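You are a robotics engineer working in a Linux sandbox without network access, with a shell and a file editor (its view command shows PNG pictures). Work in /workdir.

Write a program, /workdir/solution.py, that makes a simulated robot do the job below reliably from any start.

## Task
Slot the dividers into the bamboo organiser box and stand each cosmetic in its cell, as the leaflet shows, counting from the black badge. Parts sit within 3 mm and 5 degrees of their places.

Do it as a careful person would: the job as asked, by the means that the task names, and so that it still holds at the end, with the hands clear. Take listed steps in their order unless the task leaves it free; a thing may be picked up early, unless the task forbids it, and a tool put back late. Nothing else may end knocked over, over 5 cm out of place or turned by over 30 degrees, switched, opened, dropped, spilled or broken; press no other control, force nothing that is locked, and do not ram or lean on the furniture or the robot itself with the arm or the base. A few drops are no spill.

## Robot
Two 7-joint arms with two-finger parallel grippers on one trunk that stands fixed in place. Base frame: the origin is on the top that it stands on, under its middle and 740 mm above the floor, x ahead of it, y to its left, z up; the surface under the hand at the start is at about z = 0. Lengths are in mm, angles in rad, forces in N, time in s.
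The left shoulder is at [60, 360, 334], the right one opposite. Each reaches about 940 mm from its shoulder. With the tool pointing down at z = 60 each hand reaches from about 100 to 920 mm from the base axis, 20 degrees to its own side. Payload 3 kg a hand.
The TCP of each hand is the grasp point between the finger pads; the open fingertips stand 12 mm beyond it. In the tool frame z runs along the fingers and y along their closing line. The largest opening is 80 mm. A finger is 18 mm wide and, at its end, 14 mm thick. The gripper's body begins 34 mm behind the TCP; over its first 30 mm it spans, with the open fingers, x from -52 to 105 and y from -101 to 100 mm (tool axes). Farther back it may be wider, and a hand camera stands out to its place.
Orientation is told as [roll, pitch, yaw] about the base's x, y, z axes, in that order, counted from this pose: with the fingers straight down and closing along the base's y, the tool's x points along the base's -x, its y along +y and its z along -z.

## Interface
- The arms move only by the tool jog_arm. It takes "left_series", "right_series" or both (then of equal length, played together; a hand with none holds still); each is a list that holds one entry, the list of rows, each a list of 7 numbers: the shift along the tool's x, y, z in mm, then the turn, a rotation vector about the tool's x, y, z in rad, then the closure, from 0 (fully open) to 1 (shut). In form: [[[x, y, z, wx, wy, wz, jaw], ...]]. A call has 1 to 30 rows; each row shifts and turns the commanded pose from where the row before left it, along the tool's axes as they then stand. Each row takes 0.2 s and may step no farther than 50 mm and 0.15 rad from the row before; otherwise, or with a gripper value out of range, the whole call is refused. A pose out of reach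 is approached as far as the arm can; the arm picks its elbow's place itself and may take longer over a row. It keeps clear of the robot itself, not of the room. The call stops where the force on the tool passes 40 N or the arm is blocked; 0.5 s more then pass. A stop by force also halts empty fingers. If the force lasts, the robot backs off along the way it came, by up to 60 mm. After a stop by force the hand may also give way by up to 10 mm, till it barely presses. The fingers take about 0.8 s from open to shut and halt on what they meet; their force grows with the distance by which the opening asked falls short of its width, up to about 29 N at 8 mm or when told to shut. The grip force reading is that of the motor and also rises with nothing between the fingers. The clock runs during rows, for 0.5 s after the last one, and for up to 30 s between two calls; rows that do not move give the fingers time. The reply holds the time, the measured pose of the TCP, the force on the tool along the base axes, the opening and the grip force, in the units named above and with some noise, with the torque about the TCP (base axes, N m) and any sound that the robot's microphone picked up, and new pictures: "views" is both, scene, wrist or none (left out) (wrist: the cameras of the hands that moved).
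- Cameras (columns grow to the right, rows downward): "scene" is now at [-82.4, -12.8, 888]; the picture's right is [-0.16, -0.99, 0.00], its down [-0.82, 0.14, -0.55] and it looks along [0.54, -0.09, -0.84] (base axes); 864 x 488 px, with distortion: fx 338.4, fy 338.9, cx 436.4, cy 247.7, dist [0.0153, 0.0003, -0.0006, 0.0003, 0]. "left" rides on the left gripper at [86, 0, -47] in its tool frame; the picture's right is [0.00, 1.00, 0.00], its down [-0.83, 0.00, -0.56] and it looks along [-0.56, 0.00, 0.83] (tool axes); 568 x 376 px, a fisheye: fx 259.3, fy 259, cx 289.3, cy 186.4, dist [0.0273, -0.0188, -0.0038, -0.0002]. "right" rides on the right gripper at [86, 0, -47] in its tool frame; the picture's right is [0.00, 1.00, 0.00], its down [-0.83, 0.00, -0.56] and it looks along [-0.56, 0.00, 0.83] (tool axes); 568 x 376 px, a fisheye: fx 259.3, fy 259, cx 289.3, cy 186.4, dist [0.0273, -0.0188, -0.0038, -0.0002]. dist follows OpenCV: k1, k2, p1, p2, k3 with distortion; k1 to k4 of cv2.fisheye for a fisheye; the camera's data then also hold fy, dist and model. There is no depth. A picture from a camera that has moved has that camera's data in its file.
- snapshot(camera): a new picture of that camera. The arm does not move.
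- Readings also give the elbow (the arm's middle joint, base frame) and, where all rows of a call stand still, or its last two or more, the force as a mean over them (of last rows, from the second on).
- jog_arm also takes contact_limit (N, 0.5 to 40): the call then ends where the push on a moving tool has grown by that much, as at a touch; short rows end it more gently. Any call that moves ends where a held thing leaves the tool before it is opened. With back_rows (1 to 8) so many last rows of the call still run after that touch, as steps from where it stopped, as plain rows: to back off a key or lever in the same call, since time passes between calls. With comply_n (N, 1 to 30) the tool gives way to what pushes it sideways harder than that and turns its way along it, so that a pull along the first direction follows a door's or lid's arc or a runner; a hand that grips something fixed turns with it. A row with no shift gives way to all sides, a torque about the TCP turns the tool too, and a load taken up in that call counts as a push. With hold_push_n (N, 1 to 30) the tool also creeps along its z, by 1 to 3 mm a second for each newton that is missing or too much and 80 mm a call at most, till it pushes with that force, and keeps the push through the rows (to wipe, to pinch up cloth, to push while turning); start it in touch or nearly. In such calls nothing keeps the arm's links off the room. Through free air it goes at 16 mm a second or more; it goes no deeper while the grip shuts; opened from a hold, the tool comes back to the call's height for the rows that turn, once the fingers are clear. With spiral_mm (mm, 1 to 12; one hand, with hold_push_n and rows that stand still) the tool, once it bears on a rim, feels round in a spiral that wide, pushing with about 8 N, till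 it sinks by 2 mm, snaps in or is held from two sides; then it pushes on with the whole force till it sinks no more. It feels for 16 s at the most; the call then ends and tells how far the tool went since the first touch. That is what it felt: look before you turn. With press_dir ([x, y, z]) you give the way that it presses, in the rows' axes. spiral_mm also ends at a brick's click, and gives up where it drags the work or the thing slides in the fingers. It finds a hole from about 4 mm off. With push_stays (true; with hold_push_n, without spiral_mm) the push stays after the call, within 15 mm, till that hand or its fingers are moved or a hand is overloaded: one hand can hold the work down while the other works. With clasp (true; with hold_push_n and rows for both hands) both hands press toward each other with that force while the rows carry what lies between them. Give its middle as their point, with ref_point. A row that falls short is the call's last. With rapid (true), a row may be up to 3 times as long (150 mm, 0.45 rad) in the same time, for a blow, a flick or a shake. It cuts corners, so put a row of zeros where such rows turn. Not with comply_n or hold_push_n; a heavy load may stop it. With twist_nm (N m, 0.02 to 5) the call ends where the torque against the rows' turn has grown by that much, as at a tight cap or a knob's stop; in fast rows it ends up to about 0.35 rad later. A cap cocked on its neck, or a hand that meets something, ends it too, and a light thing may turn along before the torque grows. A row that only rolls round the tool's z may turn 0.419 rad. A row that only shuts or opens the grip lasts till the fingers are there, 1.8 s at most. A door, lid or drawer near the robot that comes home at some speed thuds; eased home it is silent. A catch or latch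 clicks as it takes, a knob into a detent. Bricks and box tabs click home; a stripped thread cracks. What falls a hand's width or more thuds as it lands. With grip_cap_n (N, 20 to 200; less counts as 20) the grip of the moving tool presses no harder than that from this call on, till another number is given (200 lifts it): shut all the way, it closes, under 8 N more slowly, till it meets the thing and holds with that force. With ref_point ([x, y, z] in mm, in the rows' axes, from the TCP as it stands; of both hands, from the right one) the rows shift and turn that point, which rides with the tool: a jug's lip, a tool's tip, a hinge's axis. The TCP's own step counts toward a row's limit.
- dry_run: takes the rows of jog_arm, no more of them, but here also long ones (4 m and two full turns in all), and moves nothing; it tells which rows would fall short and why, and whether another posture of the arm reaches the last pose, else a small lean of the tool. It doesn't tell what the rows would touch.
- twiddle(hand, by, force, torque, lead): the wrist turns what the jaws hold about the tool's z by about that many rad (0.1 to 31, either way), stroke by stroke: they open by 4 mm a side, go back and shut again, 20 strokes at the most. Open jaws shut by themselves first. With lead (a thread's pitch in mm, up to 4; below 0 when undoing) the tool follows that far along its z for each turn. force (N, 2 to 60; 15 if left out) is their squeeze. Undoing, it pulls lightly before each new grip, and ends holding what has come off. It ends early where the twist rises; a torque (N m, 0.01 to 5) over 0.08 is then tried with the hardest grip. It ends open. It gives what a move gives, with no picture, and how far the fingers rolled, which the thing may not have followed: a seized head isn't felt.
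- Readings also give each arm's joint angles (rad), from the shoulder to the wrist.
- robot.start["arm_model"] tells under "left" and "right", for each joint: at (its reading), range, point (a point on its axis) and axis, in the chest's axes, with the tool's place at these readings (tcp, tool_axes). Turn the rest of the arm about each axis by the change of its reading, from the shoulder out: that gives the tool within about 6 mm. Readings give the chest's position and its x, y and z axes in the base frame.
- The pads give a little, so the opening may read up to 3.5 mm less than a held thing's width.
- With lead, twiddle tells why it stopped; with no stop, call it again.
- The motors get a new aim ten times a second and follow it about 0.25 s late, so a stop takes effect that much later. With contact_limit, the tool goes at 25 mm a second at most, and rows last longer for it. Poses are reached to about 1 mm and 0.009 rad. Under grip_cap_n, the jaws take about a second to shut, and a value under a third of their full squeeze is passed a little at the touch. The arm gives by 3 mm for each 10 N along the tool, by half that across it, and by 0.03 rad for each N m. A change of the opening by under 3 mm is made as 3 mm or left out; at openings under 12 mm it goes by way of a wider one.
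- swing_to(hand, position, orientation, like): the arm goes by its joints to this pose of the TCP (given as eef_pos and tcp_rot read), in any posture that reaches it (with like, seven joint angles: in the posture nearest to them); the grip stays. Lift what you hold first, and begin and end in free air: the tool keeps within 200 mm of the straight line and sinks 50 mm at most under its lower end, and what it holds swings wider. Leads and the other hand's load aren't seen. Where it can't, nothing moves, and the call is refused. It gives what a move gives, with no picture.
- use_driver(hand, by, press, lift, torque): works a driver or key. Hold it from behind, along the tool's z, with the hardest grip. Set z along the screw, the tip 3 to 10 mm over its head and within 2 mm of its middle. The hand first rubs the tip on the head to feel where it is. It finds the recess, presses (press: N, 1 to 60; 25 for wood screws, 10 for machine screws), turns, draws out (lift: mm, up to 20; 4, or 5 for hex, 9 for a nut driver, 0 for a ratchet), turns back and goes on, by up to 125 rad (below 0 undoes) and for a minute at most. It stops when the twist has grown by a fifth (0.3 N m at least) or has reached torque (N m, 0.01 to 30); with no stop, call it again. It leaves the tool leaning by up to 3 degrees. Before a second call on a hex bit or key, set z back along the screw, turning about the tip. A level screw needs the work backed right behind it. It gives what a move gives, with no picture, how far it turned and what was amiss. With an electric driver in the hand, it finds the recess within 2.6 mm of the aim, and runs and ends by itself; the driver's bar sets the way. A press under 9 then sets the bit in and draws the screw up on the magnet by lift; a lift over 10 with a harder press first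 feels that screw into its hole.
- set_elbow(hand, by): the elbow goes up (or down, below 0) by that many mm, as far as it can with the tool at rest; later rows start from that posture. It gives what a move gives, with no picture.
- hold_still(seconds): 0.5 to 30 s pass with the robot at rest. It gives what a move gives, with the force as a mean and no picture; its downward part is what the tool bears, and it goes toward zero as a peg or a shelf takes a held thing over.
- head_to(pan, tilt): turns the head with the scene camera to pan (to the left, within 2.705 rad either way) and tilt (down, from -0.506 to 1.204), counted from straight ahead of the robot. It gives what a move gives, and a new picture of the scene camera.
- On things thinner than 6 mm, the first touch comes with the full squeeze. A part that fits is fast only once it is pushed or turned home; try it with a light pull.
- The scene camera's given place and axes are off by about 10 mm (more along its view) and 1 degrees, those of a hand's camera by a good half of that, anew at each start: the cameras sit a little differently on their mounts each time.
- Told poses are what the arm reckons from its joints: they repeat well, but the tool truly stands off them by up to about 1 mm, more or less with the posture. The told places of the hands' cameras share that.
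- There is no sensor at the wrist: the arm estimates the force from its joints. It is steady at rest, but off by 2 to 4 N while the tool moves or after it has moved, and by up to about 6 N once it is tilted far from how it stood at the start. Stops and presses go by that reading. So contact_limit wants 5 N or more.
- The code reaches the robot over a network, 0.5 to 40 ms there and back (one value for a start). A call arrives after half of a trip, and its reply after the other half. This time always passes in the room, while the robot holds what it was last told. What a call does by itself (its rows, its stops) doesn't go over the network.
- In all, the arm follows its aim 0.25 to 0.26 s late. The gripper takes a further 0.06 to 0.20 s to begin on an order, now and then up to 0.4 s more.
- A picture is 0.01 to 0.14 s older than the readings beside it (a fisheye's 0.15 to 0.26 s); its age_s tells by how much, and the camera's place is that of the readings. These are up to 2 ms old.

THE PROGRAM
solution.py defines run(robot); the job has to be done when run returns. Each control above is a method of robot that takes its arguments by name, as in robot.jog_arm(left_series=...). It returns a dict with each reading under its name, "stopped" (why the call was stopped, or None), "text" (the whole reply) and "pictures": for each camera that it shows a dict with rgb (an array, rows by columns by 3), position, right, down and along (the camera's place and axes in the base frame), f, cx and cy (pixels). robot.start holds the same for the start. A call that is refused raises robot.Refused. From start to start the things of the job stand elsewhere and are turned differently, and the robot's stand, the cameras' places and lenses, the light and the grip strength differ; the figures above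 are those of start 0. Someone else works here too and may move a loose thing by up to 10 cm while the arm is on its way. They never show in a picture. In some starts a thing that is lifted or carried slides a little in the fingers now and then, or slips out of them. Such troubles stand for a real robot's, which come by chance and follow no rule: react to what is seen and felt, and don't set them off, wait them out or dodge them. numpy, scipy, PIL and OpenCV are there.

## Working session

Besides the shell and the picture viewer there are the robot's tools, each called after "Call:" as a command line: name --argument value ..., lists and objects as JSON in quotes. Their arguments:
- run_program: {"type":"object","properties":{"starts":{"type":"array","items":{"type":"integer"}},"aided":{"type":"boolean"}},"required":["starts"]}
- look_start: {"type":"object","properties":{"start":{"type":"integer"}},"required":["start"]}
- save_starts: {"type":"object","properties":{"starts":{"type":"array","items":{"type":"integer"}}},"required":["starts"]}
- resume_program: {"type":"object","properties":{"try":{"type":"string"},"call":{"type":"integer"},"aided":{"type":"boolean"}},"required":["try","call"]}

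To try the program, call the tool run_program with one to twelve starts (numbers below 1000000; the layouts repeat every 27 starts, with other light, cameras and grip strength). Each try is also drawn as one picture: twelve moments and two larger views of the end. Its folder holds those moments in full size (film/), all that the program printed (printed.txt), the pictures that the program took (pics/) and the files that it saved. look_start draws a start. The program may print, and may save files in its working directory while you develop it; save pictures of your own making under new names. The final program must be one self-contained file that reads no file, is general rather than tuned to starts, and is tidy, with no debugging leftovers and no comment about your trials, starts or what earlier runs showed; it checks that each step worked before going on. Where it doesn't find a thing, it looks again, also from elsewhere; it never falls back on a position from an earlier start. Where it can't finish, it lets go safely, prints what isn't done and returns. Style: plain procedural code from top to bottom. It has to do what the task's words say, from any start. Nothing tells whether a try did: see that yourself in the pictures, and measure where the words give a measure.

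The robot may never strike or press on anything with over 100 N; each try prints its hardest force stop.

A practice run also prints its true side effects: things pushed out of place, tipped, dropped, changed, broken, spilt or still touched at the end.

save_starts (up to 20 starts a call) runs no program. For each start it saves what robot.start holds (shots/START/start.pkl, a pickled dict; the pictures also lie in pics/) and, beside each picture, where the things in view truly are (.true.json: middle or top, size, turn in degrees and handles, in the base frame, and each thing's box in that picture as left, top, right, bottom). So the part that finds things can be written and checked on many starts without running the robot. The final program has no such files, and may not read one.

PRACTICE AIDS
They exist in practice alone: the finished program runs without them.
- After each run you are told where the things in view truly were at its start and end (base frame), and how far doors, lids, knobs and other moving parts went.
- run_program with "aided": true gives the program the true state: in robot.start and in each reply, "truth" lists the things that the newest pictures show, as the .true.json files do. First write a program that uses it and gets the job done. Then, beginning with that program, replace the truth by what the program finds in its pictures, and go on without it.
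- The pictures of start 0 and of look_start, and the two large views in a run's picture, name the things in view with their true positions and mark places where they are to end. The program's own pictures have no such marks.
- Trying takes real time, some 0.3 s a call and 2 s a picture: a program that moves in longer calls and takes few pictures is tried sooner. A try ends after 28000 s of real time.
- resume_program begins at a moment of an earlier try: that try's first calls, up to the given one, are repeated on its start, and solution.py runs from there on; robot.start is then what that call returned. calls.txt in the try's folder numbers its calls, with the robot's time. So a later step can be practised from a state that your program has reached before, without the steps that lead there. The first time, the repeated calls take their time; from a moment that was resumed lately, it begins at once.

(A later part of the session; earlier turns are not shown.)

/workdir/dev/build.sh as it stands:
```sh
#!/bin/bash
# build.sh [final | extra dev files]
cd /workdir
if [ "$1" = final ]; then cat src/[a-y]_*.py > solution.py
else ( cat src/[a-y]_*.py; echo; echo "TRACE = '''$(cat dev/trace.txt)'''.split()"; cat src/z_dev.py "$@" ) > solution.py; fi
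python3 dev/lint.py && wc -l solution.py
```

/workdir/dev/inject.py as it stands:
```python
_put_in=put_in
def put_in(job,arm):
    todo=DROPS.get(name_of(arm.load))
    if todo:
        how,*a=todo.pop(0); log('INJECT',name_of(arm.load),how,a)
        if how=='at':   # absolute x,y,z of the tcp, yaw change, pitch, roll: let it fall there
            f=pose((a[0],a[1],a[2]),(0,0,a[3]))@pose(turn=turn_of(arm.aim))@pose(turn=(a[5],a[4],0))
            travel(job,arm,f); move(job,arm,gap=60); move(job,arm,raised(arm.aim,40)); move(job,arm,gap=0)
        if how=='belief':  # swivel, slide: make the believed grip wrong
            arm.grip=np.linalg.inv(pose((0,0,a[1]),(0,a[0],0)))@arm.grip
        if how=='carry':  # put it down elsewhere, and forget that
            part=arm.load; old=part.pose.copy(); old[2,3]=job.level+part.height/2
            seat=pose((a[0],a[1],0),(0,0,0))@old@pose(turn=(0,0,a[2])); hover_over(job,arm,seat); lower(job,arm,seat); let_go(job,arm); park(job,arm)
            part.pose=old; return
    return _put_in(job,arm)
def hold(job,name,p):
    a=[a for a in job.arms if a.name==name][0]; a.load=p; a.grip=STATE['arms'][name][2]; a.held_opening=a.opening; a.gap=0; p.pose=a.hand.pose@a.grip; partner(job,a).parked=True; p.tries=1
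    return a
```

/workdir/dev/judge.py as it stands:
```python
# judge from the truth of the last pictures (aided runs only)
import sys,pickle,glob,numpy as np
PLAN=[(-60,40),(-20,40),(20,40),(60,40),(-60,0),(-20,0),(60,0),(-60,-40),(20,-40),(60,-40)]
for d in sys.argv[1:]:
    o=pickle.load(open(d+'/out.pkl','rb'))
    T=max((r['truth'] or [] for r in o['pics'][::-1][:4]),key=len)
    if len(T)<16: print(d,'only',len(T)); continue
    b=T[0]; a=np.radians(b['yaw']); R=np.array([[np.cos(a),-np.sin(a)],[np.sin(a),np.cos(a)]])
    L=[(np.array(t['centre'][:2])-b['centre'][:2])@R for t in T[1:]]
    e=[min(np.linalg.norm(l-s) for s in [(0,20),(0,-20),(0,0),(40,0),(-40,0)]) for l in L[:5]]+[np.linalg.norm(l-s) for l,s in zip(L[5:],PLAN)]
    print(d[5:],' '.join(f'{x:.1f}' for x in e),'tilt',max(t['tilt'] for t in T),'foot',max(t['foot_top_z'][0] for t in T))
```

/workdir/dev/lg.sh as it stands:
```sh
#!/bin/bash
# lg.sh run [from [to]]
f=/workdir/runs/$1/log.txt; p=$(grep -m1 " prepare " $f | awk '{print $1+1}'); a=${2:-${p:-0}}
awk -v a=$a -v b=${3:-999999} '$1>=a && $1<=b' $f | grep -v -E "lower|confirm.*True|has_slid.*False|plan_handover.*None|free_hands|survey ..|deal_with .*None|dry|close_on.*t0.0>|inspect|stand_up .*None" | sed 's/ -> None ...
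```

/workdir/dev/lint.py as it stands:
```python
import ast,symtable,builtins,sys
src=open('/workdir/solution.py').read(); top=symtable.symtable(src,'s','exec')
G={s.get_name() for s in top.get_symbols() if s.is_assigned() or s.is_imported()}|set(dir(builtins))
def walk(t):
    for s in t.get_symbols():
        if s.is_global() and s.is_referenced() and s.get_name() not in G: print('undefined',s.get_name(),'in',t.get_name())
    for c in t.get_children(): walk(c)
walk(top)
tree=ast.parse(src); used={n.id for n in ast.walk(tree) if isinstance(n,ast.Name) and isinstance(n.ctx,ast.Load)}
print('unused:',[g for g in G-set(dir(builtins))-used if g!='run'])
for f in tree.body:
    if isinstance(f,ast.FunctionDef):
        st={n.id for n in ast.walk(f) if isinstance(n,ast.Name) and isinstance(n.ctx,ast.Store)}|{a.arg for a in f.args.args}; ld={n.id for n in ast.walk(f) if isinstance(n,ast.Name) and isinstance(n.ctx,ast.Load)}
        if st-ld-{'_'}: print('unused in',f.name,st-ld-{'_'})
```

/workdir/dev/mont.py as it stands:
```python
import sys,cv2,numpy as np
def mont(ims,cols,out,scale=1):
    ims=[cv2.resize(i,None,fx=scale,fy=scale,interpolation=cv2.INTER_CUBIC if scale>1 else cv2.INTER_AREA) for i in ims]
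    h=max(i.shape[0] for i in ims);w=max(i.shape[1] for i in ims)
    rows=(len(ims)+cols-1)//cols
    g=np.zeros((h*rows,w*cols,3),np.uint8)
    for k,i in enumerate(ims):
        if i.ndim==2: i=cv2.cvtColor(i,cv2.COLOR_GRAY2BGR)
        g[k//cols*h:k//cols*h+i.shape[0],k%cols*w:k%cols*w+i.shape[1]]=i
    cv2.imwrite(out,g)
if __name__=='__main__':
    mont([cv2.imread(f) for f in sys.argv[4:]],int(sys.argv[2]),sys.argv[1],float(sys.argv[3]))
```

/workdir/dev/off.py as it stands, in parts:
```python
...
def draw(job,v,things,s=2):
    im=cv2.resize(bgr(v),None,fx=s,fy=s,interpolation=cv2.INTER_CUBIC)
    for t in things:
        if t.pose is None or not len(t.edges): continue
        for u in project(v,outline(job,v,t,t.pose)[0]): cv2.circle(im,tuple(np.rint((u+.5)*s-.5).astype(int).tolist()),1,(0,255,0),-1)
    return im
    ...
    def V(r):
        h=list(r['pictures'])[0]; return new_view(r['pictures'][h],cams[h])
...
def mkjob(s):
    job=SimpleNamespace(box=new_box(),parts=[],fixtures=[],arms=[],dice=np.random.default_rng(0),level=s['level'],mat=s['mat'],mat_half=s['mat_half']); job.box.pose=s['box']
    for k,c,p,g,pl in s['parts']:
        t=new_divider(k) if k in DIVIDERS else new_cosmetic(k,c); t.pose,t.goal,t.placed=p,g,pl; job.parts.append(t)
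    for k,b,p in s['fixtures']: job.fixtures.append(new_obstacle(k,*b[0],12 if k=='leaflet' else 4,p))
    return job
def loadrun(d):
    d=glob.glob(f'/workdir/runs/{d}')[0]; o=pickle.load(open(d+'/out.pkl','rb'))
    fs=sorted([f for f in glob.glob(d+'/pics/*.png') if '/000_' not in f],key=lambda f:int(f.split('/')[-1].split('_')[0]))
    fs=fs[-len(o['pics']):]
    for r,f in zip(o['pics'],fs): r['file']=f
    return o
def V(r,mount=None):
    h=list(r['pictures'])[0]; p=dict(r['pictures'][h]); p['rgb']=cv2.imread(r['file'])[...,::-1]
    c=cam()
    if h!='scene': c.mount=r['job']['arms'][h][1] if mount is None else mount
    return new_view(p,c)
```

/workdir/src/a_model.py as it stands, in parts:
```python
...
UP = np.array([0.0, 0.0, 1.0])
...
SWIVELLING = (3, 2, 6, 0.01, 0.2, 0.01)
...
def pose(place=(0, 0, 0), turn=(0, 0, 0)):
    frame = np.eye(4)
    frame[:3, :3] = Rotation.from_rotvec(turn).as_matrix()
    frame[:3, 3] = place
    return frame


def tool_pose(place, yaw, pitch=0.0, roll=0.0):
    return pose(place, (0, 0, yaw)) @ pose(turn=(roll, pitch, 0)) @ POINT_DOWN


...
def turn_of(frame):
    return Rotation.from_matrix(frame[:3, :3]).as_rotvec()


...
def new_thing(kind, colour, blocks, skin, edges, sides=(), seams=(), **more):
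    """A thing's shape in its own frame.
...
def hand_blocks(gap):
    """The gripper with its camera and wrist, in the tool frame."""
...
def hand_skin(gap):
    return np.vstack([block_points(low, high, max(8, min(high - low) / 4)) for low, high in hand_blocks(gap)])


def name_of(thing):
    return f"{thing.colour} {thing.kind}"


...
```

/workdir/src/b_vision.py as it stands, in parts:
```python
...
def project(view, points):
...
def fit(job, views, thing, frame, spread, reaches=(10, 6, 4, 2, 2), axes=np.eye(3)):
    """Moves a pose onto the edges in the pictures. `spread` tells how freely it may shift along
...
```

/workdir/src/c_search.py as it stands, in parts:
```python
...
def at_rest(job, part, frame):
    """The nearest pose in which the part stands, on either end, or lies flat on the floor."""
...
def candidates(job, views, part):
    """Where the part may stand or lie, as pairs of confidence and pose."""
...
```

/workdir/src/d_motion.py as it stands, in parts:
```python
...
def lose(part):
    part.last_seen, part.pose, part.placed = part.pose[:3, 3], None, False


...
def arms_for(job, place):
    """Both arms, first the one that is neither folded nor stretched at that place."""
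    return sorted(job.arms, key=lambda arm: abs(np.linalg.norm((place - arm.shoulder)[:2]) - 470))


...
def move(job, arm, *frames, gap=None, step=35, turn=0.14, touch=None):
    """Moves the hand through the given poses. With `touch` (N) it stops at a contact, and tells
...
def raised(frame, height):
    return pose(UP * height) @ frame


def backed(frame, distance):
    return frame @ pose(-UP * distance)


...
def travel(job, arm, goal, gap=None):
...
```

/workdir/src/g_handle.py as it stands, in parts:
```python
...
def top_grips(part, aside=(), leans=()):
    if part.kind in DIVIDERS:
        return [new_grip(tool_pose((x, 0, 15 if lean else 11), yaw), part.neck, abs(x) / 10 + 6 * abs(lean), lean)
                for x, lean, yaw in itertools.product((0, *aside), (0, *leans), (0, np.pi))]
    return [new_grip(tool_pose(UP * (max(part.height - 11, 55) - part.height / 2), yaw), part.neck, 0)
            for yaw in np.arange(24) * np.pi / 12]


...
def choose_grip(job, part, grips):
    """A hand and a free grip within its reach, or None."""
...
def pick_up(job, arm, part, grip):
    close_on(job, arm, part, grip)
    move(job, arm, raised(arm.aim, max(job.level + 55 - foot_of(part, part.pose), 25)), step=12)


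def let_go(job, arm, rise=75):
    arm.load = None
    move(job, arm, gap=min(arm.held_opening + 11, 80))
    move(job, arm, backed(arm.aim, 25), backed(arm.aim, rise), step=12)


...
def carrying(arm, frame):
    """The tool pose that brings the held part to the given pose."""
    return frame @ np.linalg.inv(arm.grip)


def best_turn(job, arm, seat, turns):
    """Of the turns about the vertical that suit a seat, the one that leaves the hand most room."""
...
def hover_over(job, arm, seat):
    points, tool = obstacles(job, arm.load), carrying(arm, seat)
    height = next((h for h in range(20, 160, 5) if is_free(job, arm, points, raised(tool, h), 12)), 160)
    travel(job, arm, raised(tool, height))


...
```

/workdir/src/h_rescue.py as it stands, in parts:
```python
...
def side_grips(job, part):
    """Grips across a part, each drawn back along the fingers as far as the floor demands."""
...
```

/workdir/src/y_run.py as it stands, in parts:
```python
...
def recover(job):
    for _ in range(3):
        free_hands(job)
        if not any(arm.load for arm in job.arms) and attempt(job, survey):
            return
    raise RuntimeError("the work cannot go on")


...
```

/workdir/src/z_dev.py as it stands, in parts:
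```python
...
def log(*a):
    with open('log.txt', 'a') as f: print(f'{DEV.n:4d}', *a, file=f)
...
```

```bash
cd /workdir && cat > /tmp/s.py <<'E'
exec(open('/workdir/dev/off.py').read())
o=loadrun('038_start26'); r=o['pics'][1]; job=mkjob(r['job']); v=V(r); own=V(o['pics'][2])
tool=r['job']['arms']['left'][0]; grip=o['pics'][3]['job']['arms']['left'][2]
p=[p for p in job.parts if name_of(p)=='purple varnish'][0]; p.pose=tool@grip
hand=new_thing('hand',None,hand_blocks(30),hand_skin(36),[]); hand.pose=tool; job.arms=[SimpleNamespace(hand=hand)]; own.camera.hand=hand
print(fit(job,[v],p,p.pose,SWIVELLING,(3,2,2),tool[:3,:3])[1])
ims=[]
for w,s in ((v,4),(own,2)):
    a=draw(job,w,[p],s); c=(project(w,p.pose[:3,3])*s).astype(int); ims.append(a[c[1]-250:c[1]+250,c[0]-250:c[0]+250])
cv2.imwrite('/workdir/dev/m.png',np.hstack(ims))
E
python3 /tmp/s.py
```

```text
0.9180327868852459
```

View /workdir/dev/m.png

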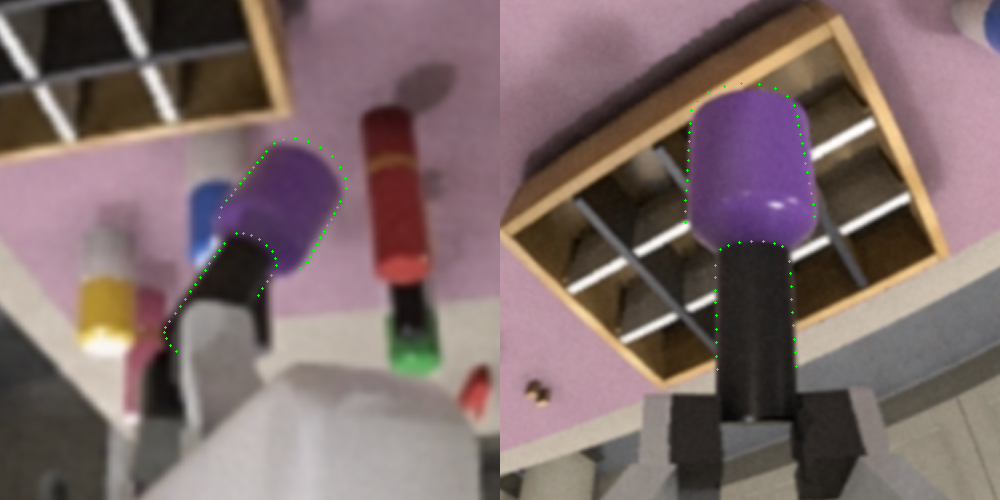

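```bash
cd /workdir && python3 dev/mk.py 037_start26 1813 "{}" "globals().update(MOST_TRIES=5); fill_in(job,P('pink lipstick'))"
```

```text
unused: ['hold', 'sys']
1841 solution.py
resume at 1813 ['close_views', 'look', 'snap'] next ['close_on', 'snap']
```

Call:
resume_program --try "037_start26" --call 1813 --aided true

```text
start 26: the program ran to its end; ended at 3324 s after 97 calls; force stops 0; side effects: none; picture: runs/039_start26/film.png
truly, at the start (base frame, mm): bamboo organiser box middle [560.0, -100.0, 29.0], turned 90.0 degrees; long divider middle [620.0, -330.0, 26.0], turned 90.0 degrees; long divider middle [565.0, -330.0, 26.0], turned 90.0 degrees; short divider middle [505.0, -330.0, 26.0], turned 90.0 degrees; short divider middle [450.0, -330.0, 26.0], turned 90.0 degrees; short divider middle [395.0, -330.0, 26.0], turned 90.0 degrees; nail varnish middle [540.0, 120.0, 45.0], turned 90.0 degrees; nail varnish middle [390.0, 50.0, 45.0], turned 90.0 degrees; nail varnish middle [615.0, 50.0, 45.0], turned 90.0 degrees; nail varnish middle [465.0, 120.0, 45.0], turned 90.0 degrees; lipstick tube middle [615.0, 190.0, 46.0], turned 90.0 degrees; lipstick tube middle [465.0, 50.0, 46.0], turned 90.0 degrees; lipstick tube middle [390.0, 120.0, 46.0], turned 90.0 degrees; balm stick middle [465.0, 190.0, 39.0], turned 90.0 degrees; balm stick middle [540.0, 50.0, 39.0], turned 90.0 degrees; balm stick middle [615.0, 120.0, 39.0], turned 90.0 degrees
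truly, at the end (base frame, mm): bamboo organiser box middle [563.0, -100.0, 29.0], turned 89.0 degrees; long divider middle [543.0, -100.0, 32.0], turned 89.0 degrees; long divider middle [583.0, -100.0, 32.0], turned 90.0 degrees; short divider middle [563.0, -60.0, 32.0], turned -179.0 degrees; short divider middle [563.0, -100.0, 32.0], turned -180.0 degrees; short divider middle [563.0, -140.0, 32.0], turned 1.0 degrees; nail varnish middle [560.0, 181.0, 23.0], turned 164.0 degrees; nail varnish middle [464.0, -64.0, 23.0], turned 1.0 degrees; nail varnish middle [441.0, -170.0, 22.0], turned 16.0 degrees; nail varnish middle [501.0, 84.0, 23.0], turned -3.0 degrees; lipstick tube middle [561.0, -161.0, 52.0], turned 106.0 degrees; lipstick tube middle [385.0, -110.0, 20.0], turned 51.0 degrees; lipstick tube middle [390.0, 120.0, 46.0], turned 90.0 degrees; balm stick middle [465.0, 190.0, 39.0], turned 90.0 degrees; balm stick middle [540.0, 50.0, 39.0], turned 90.0 degrees; balm stick middle [615.0, 120.0, 39.0], turned 90.0 degrees
Setback: the pink lipstick is not where it was.
['orange lipstick', 'green balm', 'blue balm', 'yellow balm']
```

```bash
cd /workdir; N=40 W=170 dev/lg.sh 039_start26 0
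```

```text
 16 ERR deal_with the pink lipstick is not where it was
 55 locate blue balm <[540. 50.3 37.8] y16.5 t0.0> err[-0. 0.3 -1.2] true y90.0 t0 m [0.8]
 55 locate green balm <[465.3 190.1 37.8] y-1.9 t0.0> err[ 0.3 0.1 -1.2] true y90.0 t0 m [0.81]
 55 locate orange lipstick <[390.2 120.1 44.8] y-89.9 t0.0> err[ 0.2 0.1 -1.2] true y90.0 t0 m [0.92]
 55 locate pink lipstick <[615.1 189.6 44.8] y80.5 t0.0> err[ 0.1 -0.4 -1.2] true y90.0 t0 m [0.95]
 97 END clock 3322.6 cpu 6 pics 18
```

```bash
cd /workdir && grep -n " prepare " runs/037_start26/log.txt; python3 - <<'E'
exec(open('/workdir/dev/off.py').read())
o=pickle.load(open('/workdir/runs/037_start26/out.pkl','rb'))
j=o['job']; print(j['mat'],j['mat_half'],[f for f in j['fixtures'] if f[0]=='leaflet'])
E
cat >> dev/inject.py <<'E'
def tip(job,p,x,y):
    arm,grip=choose_grip(job,p,top_grips(p)); pick_up(job,arm,p,grip)
    f=tool_pose((x,y,job.level+12),0,-0.5)@pose((0,0,-p.height+11))
    travel(job,arm,raised(f,30)); move(job,arm,f,step=4,touch=8); let_go(job,arm); job.robot.hold_still(seconds=2); lose(p); recover(job)
def lay(job,p,x,y,yaw):
    arm,grip=choose_grip(job,p,side_grips(job,p)); pick_up(job,arm,p,grip)
    now=np.arctan2(p.pose[1,2],p.pose[0,2])
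    seat=at_rest(job,p,pose((x,y,20),UP*(np.radians(yaw)-now))@pose(turn=turn_of(p.pose)))
    seat=seat@best_turn(job,arm,seat,(0,np.pi)); hover_over(job,arm,seat); move(job,arm,carrying(arm,raised(seat,1)),step=4,touch=8)
    arm.load=None; move(job,arm,gap=arm.opening+5); move(job,arm,backed(arm.aim,80),step=8); lose(p); log('LAID',name_of(p))
E
```

```text
20: 114 prepare () -> None 19.2s
[[   0.     -1.      0.    504.  ]
 [   1.      0.      0.   -100.  ]
 [   0.      0.      1.      6.82]
 [   0.      0.      0.      1.  ]] [338. 164.] [('leaflet', array([[[-380.,  -75.,   -4.],
        [  70.,  255.,    8.]]]), array([[  0.05,  -0.5 ,   0.87, 286.42],
       [  1.  ,   0.02,  -0.04,  63.96],
       [  0.  ,   0.87,   0.5 ,  60.15],
       [  0.  ,   0.  ,   0.  ,   1.  ]]))]
```

```bash
cd /workdir && cat >> dev/inject.py <<'E'
def nudge(job,a,b):
    arm=arms_for(job,np.array([*a,20]))[0]; yaw=np.arctan2(b[1]-a[1],b[0]-a[0])+np.pi
    f=tool_pose((*a,job.level+24),yaw); travel(job,arm,raised(f,70),gap=0); move(job,arm,f,tool_pose((*b,job.level+24),yaw),step=3,touch=8); move(job,arm,raised(arm.aim,80),step=10)
E
python3 dev/mk.py 037_start26 114 "{}" "globals().update(MOST_TRIES=5); A,B,C=P('teal varnish')[0],P('pink lipstick')[0],P('blue balm')[0]; tip(job,B,420,-100); lay(job,B,445,352,131); tip(job,C,420,-100); lay(job,C,338,-20,90); tip(job,A,420,-100); lay(job,A,455,-100,90); nudge(job,(420,-100),(455,-100)); recover(job); log('READY'); fill_in(job,[A,B,C])"
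```

```text
unused: ['hold', 'sys']
1854 solution.py
resume at 114 ['overview', 'look', 'snap'] next ['close_on', 'snap']
```

Call:
resume_program --try "037_start26" --call 114 --aided true

```text
start 26: the program ran to its end; ended at 333 s after 81 calls; force stops 0; side effects: organiser lipstick pink is still touched; picture: runs/040_start26/film.png
truly, at the start (base frame, mm): bamboo organiser box middle [560.0, -100.0, 29.0], turned 90.0 degrees; long divider middle [620.0, -330.0, 26.0], turned 90.0 degrees; long divider middle [565.0, -330.0, 26.0], turned 90.0 degrees; short divider middle [505.0, -330.0, 26.0], turned 90.0 degrees; short divider middle [450.0, -330.0, 26.0], turned 90.0 degrees; short divider middle [395.0, -330.0, 26.0], turned 90.0 degrees; nail varnish middle [540.0, 120.0, 45.0], turned 90.0 degrees; nail varnish middle [390.0, 50.0, 45.0], turned 90.0 degrees; nail varnish middle [615.0, 50.0, 45.0], turned 90.0 degrees; nail varnish middle [465.0, 120.0, 45.0], turned 90.0 degrees; lipstick tube middle [615.0, 190.0, 46.0], turned 90.0 degrees; lipstick tube middle [465.0, 50.0, 46.0], turned 90.0 degrees; lipstick tube middle [390.0, 120.0, 46.0], turned 90.0 degrees; balm stick middle [465.0, 190.0, 39.0], turned 90.0 degrees; balm stick middle [540.0, 50.0, 39.0], turned 90.0 degrees; balm stick middle [615.0, 120.0, 39.0], turned 90.0 degrees
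truly, at the end (base frame, mm): bamboo organiser box middle [560.0, -100.0, 29.0], turned 90.0 degrees; long divider middle [620.0, -330.0, 26.0], turned 90.0 degrees; long divider middle [565.0, -330.0, 26.0], turned 90.0 degrees; short divider middle [505.0, -330.0, 26.0], turned 90.0 degrees; short divider middle [450.0, -330.0, 26.0], turned 90.0 degrees; short divider middle [395.0, -330.0, 26.0], turned 90.0 degrees; nail varnish middle [540.0, 120.0, 45.0], turned 90.0 degrees; nail varnish middle [390.0, 50.0, 45.0], turned 90.0 degrees; nail varnish middle [615.0, 50.0, 45.0], turned 90.0 degrees; nail varnish middle [465.0, 120.0, 45.0], turned 90.0 degrees; lipstick tube middle [368.0, -97.0, 75.0], turned 89.0 degrees; lipstick tube middle [465.0, 50.0, 46.0], turned 90.0 degrees; lipstick tube middle [390.0, 120.0, 46.0], turned 90.0 degrees; balm stick middle [465.0, 190.0, 39.0], turned 90.0 degrees; balm stick middle [540.0, 50.0, 39.0], turned 90.0 degrees; balm stick middle [615.0, 120.0, 39.0], turned 90.0 degrees
er(job); log('READY'); fill_in(job,[A,B,C])
                                                                                                                             ~~~^^^^^^^^^^^^^^^^^^^
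  File "solution.py", line 1838, in lay
    seat=seat@best_turn(job,arm,seat,(0,np.pi)); hover_over(job,arm,seat); move(job,arm,carrying(arm,raised(seat,1)),step=4,touch=8)
              ~~~~~~~~~^^^^^^^^^^^^^^^^^^^^^^^^
  File "solution.py", line 1374, in best_turn
    raise RuntimeError(f"the place of the {name_of(arm.load)} is out of reach")
RuntimeError: the place of the pink lipstick is out of reach
```

```bash
cd /workdir; N=60 W=150 dev/lg.sh 040_start26 0
```

```text
 74 locate pink lipstick <[368.5 -97. 19. ] y-90.6 t90.0> err[ 0.5 0. -1. ] true y88.0 t90 m [0.92 0.92 0.9 0.89]
 80 close_on pink lipstick <[368.5 -97.3 19. ] y-90.3 t90.0> err[ 0.5 -0.3 -1. ] true y88.0 t90 m [0.73 0.76]
 81 Traceback (most recent call last):
 81 END clock 332.7 cpu 9 pics 14
```

```bash
cd /workdir && python3 - <<'E'
s=open('dev/inject.py').read()
s=s.replace("    arm,grip=choose_grip(job,p,side_grips(job,p)); pick_up","    af=arms_for; globals()['arms_for']=lambda j,pl:j.arms[:1]\n    arm,grip=choose_grip(job,p,side_grips(job,p)); globals()['arms_for']=af; pick_up")
open('dev/inject.py','w').write(s)
E
python3 dev/mk.py 037_start26 114 "{}" "globals().update(MOST_TRIES=5); A,B,C=P('teal varnish')[0],P('pink lipstick')[0],P('blue balm')[0]; lose(B); recover(job); lay(job,B,445,352,131); tip(job,C,440,-100); attempt(job,lay,C,345,-20,90); recover(job); tip(job,A,440,-120); attempt(job,lay,A,455,-100,90); recover(job); attempt(job,nudge,(420,-100),(455,-100)); recover(job); log('READY'); fill_in(job,[A,B,C])"
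```

```text
unused: ['sys', 'hold']
1855 solution.py
resume at 114 ['overview', 'look', 'snap'] next ['close_on', 'snap']
```

Call:
resume_program --try "040_start26" --call 188 --aided true

```text
start 26: the program ran to its end; ended at 469 s after 79 calls; force stops 0; side effects: none; picture: runs/041_start26/film.png
truly, at the start (base frame, mm): bamboo organiser box middle [560.0, -100.0, 29.0], turned 90.0 degrees; long divider middle [620.0, -330.0, 26.0], turned 90.0 degrees; long divider middle [565.0, -330.0, 26.0], turned 90.0 degrees; short divider middle [505.0, -330.0, 26.0], turned 90.0 degrees; short divider middle [450.0, -330.0, 26.0], turned 90.0 degrees; short divider middle [395.0, -330.0, 26.0], turned 90.0 degrees; nail varnish middle [540.0, 120.0, 45.0], turned 90.0 degrees; nail varnish middle [390.0, 50.0, 45.0], turned 90.0 degrees; nail varnish middle [615.0, 50.0, 45.0], turned 90.0 degrees; nail varnish middle [465.0, 120.0, 45.0], turned 90.0 degrees; lipstick tube middle [615.0, 190.0, 46.0], turned 90.0 degrees; lipstick tube middle [465.0, 50.0, 46.0], turned 90.0 degrees; lipstick tube middle [390.0, 120.0, 46.0], turned 90.0 degrees; balm stick middle [465.0, 190.0, 39.0], turned 90.0 degrees; balm stick middle [540.0, 50.0, 39.0], turned 90.0 degrees; balm stick middle [615.0, 120.0, 39.0], turned 90.0 degrees
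truly, at the end (base frame, mm): bamboo organiser box middle [560.0, -100.0, 29.0], turned 90.0 degrees; long divider middle [620.0, -330.0, 26.0], turned 90.0 degrees; long divider middle [565.0, -330.0, 26.0], turned 90.0 degrees; short divider middle [505.0, -330.0, 26.0], turned 90.0 degrees; short divider middle [450.0, -330.0, 26.0], turned 90.0 degrees; short divider middle [395.0, -330.0, 26.0], turned 90.0 degrees; nail varnish middle [540.0, 120.0, 45.0], turned 90.0 degrees; nail varnish middle [390.0, 50.0, 45.0], turned 90.0 degrees; nail varnish middle [615.0, 50.0, 45.0], turned 90.0 degrees; nail varnish middle [465.0, 120.0, 45.0], turned 90.0 degrees; lipstick tube middle [449.0, 352.0, 20.0], turned -157.0 degrees; lipstick tube middle [465.0, 50.0, 46.0], turned 90.0 degrees; lipstick tube middle [390.0, 120.0, 46.0], turned 90.0 degrees; balm stick middle [465.0, 190.0, 39.0], turned 90.0 degrees; balm stick middle [540.0, 50.0, 39.0], turned 102.0 degrees; balm stick middle [615.0, 120.0, 39.0], turned 90.0 degrees
rips(p)); pick_up(job,arm,p,grip)
                                              ~~~~~~~^^^^^^^^^^^^^^^^
  File "solution.py", line 1301, in pick_up
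    move(job, arm, raised(arm.aim, max(job.level + 55 - foot_of(part, part.pose), 25)), step=12)
    ~~~~^^^^^^^^^^^^^^^^^^^^^^^^^^^^^^^^^^^^^^^^^^^^^^^^^^^^^^^^^^^^^^^^^^^^^^^^^^^^^^^^^^^^^^^^
  File "solution.py", line 757, in move
    check_loads(job)
    ~~~~~~~~~~~^^^^^
  File "solution.py", line 684, in check_loads
    raise RuntimeError(f"the {name_of(part)} slipped out of the fingers")
RuntimeError: the blue balm slipped out of the fingers
```

```bash
cd /workdir; N=70 W=140 dev/lg.sh 041_start26 0
```

```text
 57 locate pink lipstick <[368.7 -97.2 19. ] y88.8 t90.0> err[ 0.7 -0.2 -1. ] true y88.0 t90 m [0.77 0.77 0.77 0.77]
 66 close_on pink lipstick <[368.6 -97.3 19. ] y89.2 t90.0> err[ 0.6 -0.3 -1. ] true y88.0 t90 m [0.78 0.78]
 72 LAID pink lipstick
 79 Traceback (most recent call last):
 79 END clock 468.9 cpu 8 pics 14
```

```bash
cd /workdir && python3 dev/mk.py 037_start26 114 "{}" "globals().update(MOST_TRIES=5); A,B,C=P('teal varnish')[0],P('pink lipstick')[0],P('blue balm')[0]; lose(B); T=lambda *a: attempt(job,*a) or recover(job); recover(job); T(tip,C,440,-100); attempt(job,lay,C,345,-20,90); recover(job); T(tip,A,440,-120); attempt(job,lay,A,455,-100,90); recover(job); attempt(job,nudge,(420,-100),(455,-100)); recover(job); log('READY'); fill_in(job,[A,B,C])"
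```

```text
unused: ['sys', 'hold']
1855 solution.py
resume at 114 ['overview', 'look', 'snap'] next ['close_on', 'snap']
```

Call:
resume_program --try "041_start26" --call 267 --aided true

```text
start 26: the program ran to its end; ended at 3409 s after 1572 calls; force stops 1, the hardest at 40 N; side effects: none; picture: runs/042_start26/film.png
truly, at the start (base frame, mm): bamboo organiser box middle [560.0, -100.0, 29.0], turned 90.0 degrees; long divider middle [620.0, -330.0, 26.0], turned 90.0 degrees; long divider middle [565.0, -330.0, 26.0], turned 90.0 degrees; short divider middle [505.0, -330.0, 26.0], turned 90.0 degrees; short divider middle [450.0, -330.0, 26.0], turned 90.0 degrees; short divider middle [395.0, -330.0, 26.0], turned 90.0 degrees; nail varnish middle [540.0, 120.0, 45.0], turned 90.0 degrees; nail varnish middle [390.0, 50.0, 45.0], turned 90.0 degrees; nail varnish middle [615.0, 50.0, 45.0], turned 90.0 degrees; nail varnish middle [465.0, 120.0, 45.0], turned 90.0 degrees; lipstick tube middle [615.0, 190.0, 46.0], turned 90.0 degrees; lipstick tube middle [465.0, 50.0, 46.0], turned 90.0 degrees; lipstick tube middle [390.0, 120.0, 46.0], turned 90.0 degrees; balm stick middle [465.0, 190.0, 39.0], turned 90.0 degrees; balm stick middle [540.0, 50.0, 39.0], turned 90.0 degrees; balm stick middle [615.0, 120.0, 39.0], turned 90.0 degrees
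truly, at the end (base frame, mm): bamboo organiser box middle [563.0, -100.0, 29.0], turned 90.0 degrees; long divider middle [620.0, -330.0, 26.0], turned 90.0 degrees; long divider middle [565.0, -330.0, 26.0], turned 90.0 degrees; short divider middle [505.0, -330.0, 26.0], turned 90.0 degrees; short divider middle [450.0, -330.0, 26.0], turned 90.0 degrees; short divider middle [395.0, -330.0, 26.0], turned 90.0 degrees; nail varnish middle [540.0, 120.0, 45.0], turned 90.0 degrees; nail varnish middle [523.0, -120.0, 51.0], turned -120.0 degrees; nail varnish middle [615.0, 50.0, 45.0], turned 90.0 degrees; nail varnish middle [465.0, 120.0, 45.0], turned 90.0 degrees; lipstick tube middle [447.0, 352.0, 20.0], turned -172.0 degrees; lipstick tube middle [465.0, 50.0, 46.0], turned 90.0 degrees; lipstick tube middle [390.0, 120.0, 46.0], turned 90.0 degrees; balm stick middle [465.0, 190.0, 39.0], turned 90.0 degrees; balm stick middle [603.0, -81.0, 45.0], turned -148.0 degrees; balm stick middle [615.0, 120.0, 39.0], turned 90.0 degrees
Setback: the pink lipstick is not in sight.
Setback: the pink lipstick is not in sight.
['white long divider', 'white long divider', 'black short divider', 'black short divider', 'black short divider', 'red varnish', 'purple varnish', 'yellow varnish', 'pink lipstick', 'red lipstick', 'orange lipstick', 'green balm', 'yellow balm']
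```

```bash
cd /workdir; N=70 W=140 dev/lg.sh 042_start26 0
```

```text
 103 locate pink lipstick None m [0.79 0.79 0.44 0.52]
 179 locate blue balm <[401.2 -97.5 21.5] y89.6 t90.0> err[ 0.2 0.5 -1.5] true y89.0 t90 m [0.94 0.94 0.92 0.92]
 250 locate pink lipstick None m [0.93 0.93 0.45 0.52]
 259 close_on blue balm <[400.6 -97.9 21.5] y89.6 t90.0> err[-0.4 0.1 -1.5] true y89.0 t90 m [0.94 0.95]
 265 LAID blue balm
 327 locate blue balm <[346.8 -16.7 21.5] y-1.0 t90.0> err[-0.2 0.3 -1.5] true y179.0 t90 m [0.93 0.93 0.92 0.93]
 387 locate pink lipstick None m [0.49 0.69 0.44 0.32]
 502 locate pink lipstick None m [0.48 0.49 0.39 0.35]
 523 locate teal varnish <[ 383.1 -114.9 21.7] y-93.2 t90.0> err[ 0.1 0.1 -1.3] true y-90.0 t91 m [0.54 0.53 0.52 0.52]
 532 close_on teal varnish <[ 382. -115.8 21.7] y-92.5 t90.0> err[-1. -0.8 -1.3] true y-90.0 t91 m [0.68 0.71]
 538 LAID teal varnish
 642 locate pink lipstick None m [0.93 0.93 0.52 0.54]
 663 locate teal varnish <[456.9 -99.3 21.7] y-0.7 t90.0> err[-0.1 0.7 -1.3] true y10.0 t91 m [0.47 0.67 0.83 0.81]
 776 locate pink lipstick None m [0.94 0.93 0.48 0.52]
 798 locate teal varnish <[478.3 -98.9 21.7] y-1.2 t90.0> err[ 0.3 1.1 -0.3] true y178.0 t91 m [0.49 0.48 0.4 0.4 ]
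 798 READY
 831 clear_neighbour (teal varnish,()) -> False
 944 locate pink lipstick None m [0.77 0.77 0.43 0.48]
 966 locate teal varnish <[473.3 -88.8 21.7] y178.5 t90.0> err[ 0.3 1.2 -1.3] true y178.0 t91 m [0.49 0.78 0.51 0.72]
 966 drag_clear (teal varnish,()) -> True
 999 clear_neighbour (teal varnish,()) -> False
1109 locate pink lipstick None m [0.93 0.93 0.47 0.53]
1131 locate teal varnish <[467.5 -78.5 21.7] y-1.5 t90.0> err[ 0.5 0.5 -1.3] true y175.0 t91 m [0.83 0.84 0.49 0.82]
1131 drag_clear (teal varnish,()) -> True
1164 clear_neighbour (teal varnish,()) -> False
1171 close_on teal varnish <[467.3 -78.4 21.7] y-1.8 t90.0> err[ 0.3 0.6 -1.3] true y175.0 t91 m [0.76 0.84 0.84]
1176 has_slid teal varnish <[429.5 -79.5 42.4] y-1.9 t90.1> err[-1.5 1.5 5.4] true y176.0 t90 -> True m [0.]
1186 measure_grip teal varnish <[448.1 -93.8 121.5] y-67.0 t90.6> err[0.1 0.2 0.5] true y112.0 t90 -> True m [0.68 0.42 0.51 0. ]
1192 set_down (right,<[466. -78.7 82.1] y-1.7 t90.1>)
1213 plan_handover (teal varnish,frame=<[ 0.3 1. -12.8] y45.8 t90.0> width=29.37 cost=1.86 gap=51.37 room=4.51) -> (left,<[ 466. -100. 146.8
1218 close_on teal varnish <[433.6 -80.2 21.7] y-3.1 t90.0> err[-0.4 0.8 -0.3] true y176.0 t91 m [0.75 0.74]
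1226 close_on teal varnish <[467. -99.7 147.2] y11.4 t44.6> err[ 0. 0.3 -0.8] true y-128.0 t45 m [0.76 0.75]
1238 set_down (right,<[0. 0. 0.] y0.0 t0.0>)
1256 ERR deal_with the pink lipstick is not in sight
1359 locate pink lipstick None m [0.92 0.92 0.35 0.52]
1359 ERR deal_with the pink lipstick is not in sight
1414 clear_neighbour (blue balm,()) -> False
1481 locate blue balm <[361.9 -39.1 21.5] y-1.0 t90.0> err[-0.1 -0.1 -0.5] true y179.0 t90 m [0.97 0.96 0.96 0.96]
1481 drag_clear (blue balm,()) -> True
1513 plan_handover (blue balm,frame=<[ -2.6 7.6 -14.6] y79.8 t90.0> width=29.40 cost=1.36 gap=41.40 room=4.07) -> (left,<[ 466. -100. 146.8]
1518 close_on blue balm <[361.8 -39.1 21.5] y-0.5 t90.0> err[-0.2 -0.1 -0.5] true y179.0 t90 m [0.93 0.93]
1526 close_on blue balm <[ 466.4 -105.6 142.2] y-13.3 t46.2> err[-0.6 -1.6 0.2] true y-159.0 t45 m [0.76 0.65]
1538 set_down (right,<[0. 0. 0.] y0.0 t0.0>)
1572 END clock 3408.1 cpu 216 pics 275
```

```bash
cd /workdir && grep -m1 -B3 -A2 "hardest" runs/042_start26/moves.txt | sed 's/, /,/g' | cut -c1-200; cat > /tmp/s.py <<'E'
exec(open('/workdir/dev/off.py').read())
o=loadrun('042_start26'); job=mkjob(o['pics'][8]['job']); job.first_views=[]
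views=[V(r) for r in o['pics'][:8]]
p=[p for p in job.parts if name_of(p)=='pink lipstick'][0]
for i in range(3): print([(round(c,2),f[:3,3].round().tolist()) for c,f in sorted(candidates(job,views,p),key=lambda x:-x[0])[:3]])
E
python3 /tmp/s.py | sed 's/np.float64//g'
```

```text
834 2057.2 drag_clear/travel/move right 0 [479.0,-98.2,128.1] [0.0,0.002,-0.005] [-2.5,1.5,1.6] 0.0 [-0.1,0.3,0.6,2.4,-0.3,0.5,0.8] ['right hand out of reach,approached as far as the arm can: row 1']
835 2061.1 deal_with/stand_up/drag_clear right 17 [479.5,-98.0,52.9] [0.0,0.002,0.004] [-1.7,0.9,1.5] 0.0 [0.0,0.5,0.5,2.4,-0.5,0.4,0.9] 
836 2063.1 deal_with/stand_up/drag_clear right 14 [479.6,-98.0,49.5] [0.0,0.002,0.004] [-1.5,1.9,2.0] 0.0 [0.0,0.5,0.5,2.4,-0.5,0.4,0.9] ['stopped in row 7 (right hand): the force on the tool changed 
837 2065.3 deal_with/stand_up/drag_clear right 9 [466.8,-84.2,50.9] [0.002,-0.005,0.003] [-3.2,3.5,6.3] 0.3 [0.1,0.5,0.5,2.4,-0.5,0.4,1.0] ['stops so far: 1,the hardest at 40 N','stopped in row 9 (rig
838 2067.4 deal_with/stand_up/drag_clear right 8 [467.3,-86.8,129.1] [0.0,-0.003,0.002] [-1.7,2.4,0.0] 0.0 [-0.1,0.2,0.6,2.4,-0.3,0.5,0.8] ['stops so far: 1,the hardest at 40 N']
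839 2068.2 stand_up/drag_clear/move right 0 [467.3,-86.6,128.9] [0.0,-0.003,0.002] [-1.8,2.3,-0.1] 0.0 [-0.1,0.2,0.6,2.4,-0.3,0.5,0.8] ['right hand out of reach,approached as far as the arm can: row 1
[((0.17), [444.0, 355.0, 11.0]), ((0.17), [444.0, 355.0, 11.0])]
[((0.17), [445.0, 356.0, 11.0]), ((0.17), [445.0, 356.0, 11.0])]
[((0.28), [444.0, 357.0, 11.0]), ((0.28), [444.0, 357.0, 11.0]), ((0.09), [462.0, 334.0, 37.0])]
```

```bash
cd /workdir && rm -rf runs/03[7-9]*/pics runs/04[0-2]*/pics; dev/build.sh
```

```text
unused: ['sys']
1807 solution.py
```

Call:
run_program --starts '[34,29,30]' --aided true

```text
start 34: the program ran to its end; ended at 998 s after 555 calls; force stops 0; side effects: none; picture: runs/043_start34/film.png
truly, at the start (base frame, mm): bamboo organiser box middle [467.0, -28.0, 29.0], turned 135.0 degrees; long divider middle [672.0, -148.0, 26.0], turned 135.0 degrees; long divider middle [633.0, -187.0, 26.0], turned 135.0 degrees; short divider middle [590.0, -230.0, 26.0], turned 135.0 degrees; short divider middle [552.0, -269.0, 26.0], turned 135.0 degrees; short divider middle [513.0, -308.0, 26.0], turned 135.0 degrees; nail varnish middle [297.0, 113.0, 45.0], turned 135.0 degrees; nail varnish middle [240.0, -42.0, 45.0], turned 135.0 degrees; nail varnish middle [400.0, 117.0, 45.0], turned 135.0 degrees; nail varnish middle [244.0, 60.0, 45.0], turned 135.0 degrees; lipstick tube middle [301.0, 216.0, 46.0], turned 135.0 degrees; lipstick tube middle [293.0, 11.0, 46.0], turned 135.0 degrees; lipstick tube middle [191.0, 7.0, 46.0], turned 135.0 degrees; balm stick middle [194.0, 110.0, 39.0], turned 135.0 degrees; balm stick middle [346.0, 64.0, 39.0], turned 135.0 degrees; balm stick middle [350.0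, 166.0, 39.0], turned 135.0 degrees
truly, at the end (base frame, mm): bamboo organiser box middle [468.0, -30.0, 29.0], turned 135.0 degrees; long divider middle [483.0, -16.0, 32.0], turned 135.0 degrees; long divider middle [454.0, -44.0, 32.0], turned 135.0 degrees; short divider middle [441.0, -2.0, 32.0], turned -135.0 degrees; short divider middle [468.0, -29.0, 32.0], turned 45.0 degrees; short divider middle [497.0, -58.0, 32.0], turned 45.0 degrees; nail varnish middle [483.0, -100.0, 51.0], turned 132.0 degrees; nail varnish middle [454.0, -72.0, 51.0], turned 148.0 degrees; nail varnish middle [426.0, -43.0, 51.0], turned 135.0 degrees; nail varnish middle [398.0, -15.0, 51.0], turned 139.0 degrees; lipstick tube middle [510.0, -72.0, 52.0], turned 116.0 degrees; lipstick tube middle [482.0, -44.0, 52.0], turned 136.0 degrees; lipstick tube middle [425.0, 13.0, 52.0], turned 110.0 degrees; balm stick middle [539.0, -42.0, 45.0], turned -170.0 degrees; balm stick middle [481.0, 12.0, 45.0], turned 152.0 degrees; balm stick middle [455.0, 42.0, 45.0], turned 118.0 degrees
Setback: the black short divider slipped out of the fingers.
All parts are in place.

start 29: the program ran to its end; ended at 737 s after 465 calls; force stops 0; side effects: none; picture: runs/043_start29/film.png
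truly, at the start (base frame, mm): bamboo organiser box middle [560.0, -100.0, 29.0], turned 90.0 degrees; long divider middle [620.0, -330.0, 26.0], turned 90.0 degrees; long divider middle [565.0, -330.0, 26.0], turned 90.0 degrees; short divider middle [505.0, -330.0, 26.0], turned 90.0 degrees; short divider middle [450.0, -330.0, 26.0], turned 90.0 degrees; short divider middle [395.0, -330.0, 26.0], turned 90.0 degrees; nail varnish middle [540.0, 120.0, 45.0], turned 90.0 degrees; nail varnish middle [390.0, 50.0, 45.0], turned 90.0 degrees; nail varnish middle [615.0, 50.0, 45.0], turned 90.0 degrees; nail varnish middle [465.0, 120.0, 45.0], turned 90.0 degrees; lipstick tube middle [615.0, 190.0, 46.0], turned 90.0 degrees; lipstick tube middle [465.0, 50.0, 46.0], turned 90.0 degrees; lipstick tube middle [390.0, 120.0, 46.0], turned 90.0 degrees; balm stick middle [465.0, 190.0, 39.0], turned 90.0 degrees; balm stick middle [540.0, 50.0, 39.0], turned 90.0 degrees; balm stick middle [615.0, 120.0, 39.0], turned 90.0 degrees
truly, at the end (base frame, mm): bamboo organiser box middle [562.0, -102.0, 29.0], turned 90.0 degrees; long divider middle [582.0, -102.0, 32.0], turned 90.0 degrees; long divider middle [542.0, -102.0, 32.0], turned 90.0 degrees; short divider middle [562.0, -102.0, 32.0], turned -180.0 degrees; short divider middle [562.0, -141.0, 32.0], turned 180.0 degrees; short divider middle [562.0, -62.0, 32.0], turned 0.0 degrees; nail varnish middle [523.0, -162.0, 51.0], turned 92.0 degrees; nail varnish middle [522.0, -122.0, 51.0], turned 89.0 degrees; nail varnish middle [523.0, -82.0, 51.0], turned 92.0 degrees; nail varnish middle [522.0, -42.0, 51.0], turned 86.0 degrees; lipstick tube middle [564.0, -162.0, 52.0], turned 94.0 degrees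; lipstick tube middle [561.0, -121.0, 52.0], turned 119.0 degrees; lipstick tube middle [562.0, -43.0, 52.0], turned 126.0 degrees; balm stick middle [601.0, -163.0, 45.0], turned 109.0 degrees; balm stick middle [601.0, -80.0, 45.0], turned 88.0 degrees; balm stick middle [601.0, -41.0, 45.0], turned 107.0 degrees
All parts are in place.

start 30: the program ran to its end; ended at 711 s after 447 calls; force stops 0; side effects: none; picture: runs/043_start30/film.png
truly, at the start (base frame, mm): bamboo organiser box middle [560.0, -100.0, 29.0], turned 90.0 degrees; long divider middle [620.0, -330.0, 26.0], turned 90.0 degrees; long divider middle [565.0, -330.0, 26.0], turned 90.0 degrees; short divider middle [505.0, -330.0, 26.0], turned 90.0 degrees; short divider middle [450.0, -330.0, 26.0], turned 90.0 degrees; short divider middle [395.0, -330.0, 26.0], turned 90.0 degrees; nail varnish middle [540.0, 120.0, 45.0], turned 90.0 degrees; nail varnish middle [390.0, 50.0, 45.0], turned 90.0 degrees; nail varnish middle [615.0, 50.0, 45.0], turned 90.0 degrees; nail varnish middle [465.0, 120.0, 45.0], turned 90.0 degrees; lipstick tube middle [615.0, 190.0, 46.0], turned 90.0 degrees; lipstick tube middle [465.0, 50.0, 46.0], turned 90.0 degrees; lipstick tube middle [390.0, 120.0, 46.0], turned 90.0 degrees; balm stick middle [465.0, 190.0, 39.0], turned 90.0 degrees; balm stick middle [540.0, 50.0, 39.0], turned 90.0 degrees; balm stick middle [615.0, 120.0, 39.0], turned 90.0 degrees
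truly, at the end (base frame, mm): bamboo organiser box middle [561.0, -102.0, 29.0], turned 91.0 degrees; long divider middle [581.0, -102.0, 32.0], turned 91.0 degrees; long divider middle [541.0, -102.0, 32.0], turned 91.0 degrees; short divider middle [561.0, -102.0, 32.0], turned -180.0 degrees; short divider middle [561.0, -142.0, 32.0], turned -180.0 degrees; short divider middle [560.0, -62.0, 32.0], turned 0.0 degrees; nail varnish middle [522.0, -163.0, 51.0], turned 89.0 degrees; nail varnish middle [522.0, -122.0, 51.0], turned 93.0 degrees; nail varnish middle [522.0, -83.0, 51.0], turned 88.0 degrees; nail varnish middle [521.0, -43.0, 51.0], turned 91.0 degrees; lipstick tube middle [563.0, -162.0, 52.0], turned 100.0 degrees; lipstick tube middle [562.0, -122.0, 52.0], turned 115.0 degrees; lipstick tube middle [560.0, -42.0, 52.0], turned 115.0 degrees; balm stick middle [601.0, -162.0, 45.0], turned 112.0 degrees; balm stick middle [600.0, -81.0, 45.0], turned 87.0 degrees; balm stick middle [600.0, -42.0, 45.0], turned 114.0 degrees
All parts are in place.
```

```bash
cd /workdir; for s in 34 29 30; do N=30 W=150 dev/lg.sh 043_start$s; done; python3 dev/judge.py runs/043*
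```

```text
 150 measure_grip long <[453.2 -42.5 131.3] y-12.6 t0.2> err[ 0.2 -0.5 0.3] true y167.0 t0 -> True m [0.61 0.52 0.44 0.88]
 205 ERR deal_with the short slipped out of the fingers
 244 locate short <[ 590.5 -230. 26. ] y-44.6 t0.0> err[ 0.5 -0. -0. ] true y135.0 t0 m [0.76 0.42 0.44 0.43]
 457 has_slid pink lipstick <[510.8 -71.9 102.3] y22.4 t0.2> err[-0.2 -0.9 0.3] true y116.0 t0 -> True m [0.51]
 467 measure_grip pink lipstick <[511.2 -71.9 150.9] y-45.2 t1.0> err[ 0.2 -0.9 -0.1] true y48.0 t0 -> True m [0.31 0.42 0.42 0.73]
 555 END clock 997.7 cpu 38 pics 97
 307 has_slid yellow varnish <[520.9 -41.1 101. ] y22.9 t0.2> err[-0.1 0.9 18. ] true y87.0 t1 -> True m [0.56]
 317 measure_grip yellow varnish <[520.8 -42.3 130.9] y72.1 t0.4> err[-0.2 -0.3 -0.1] true y136.0 t0 -> True m [0.54 0.45 0.34 0.68]
 465 END clock 737.1 cpu 27 pics 86
 447 END clock 710.8 cpu 26 pics 83
043_start29 0.0 0.0 0.0 1.0 0.0 1.0 0.0 1.0 0.0 2.0 1.4 1.0 1.4 2.2 1.4 tilt 0 foot 14.0
043_start30 0.3 0.3 0.0 0.7 0.3 0.3 0.9 1.4 1.1 1.0 0.7 0.0 1.3 0.7 0.7 tilt 0 foot 14.0
043_start34 0.9 0.2 1.3 1.0 0.8 1.1 0.4 1.2 1.1 0.6 0.2 0.8 2.2 1.2 1.7 tilt 1 foot 14.0
```

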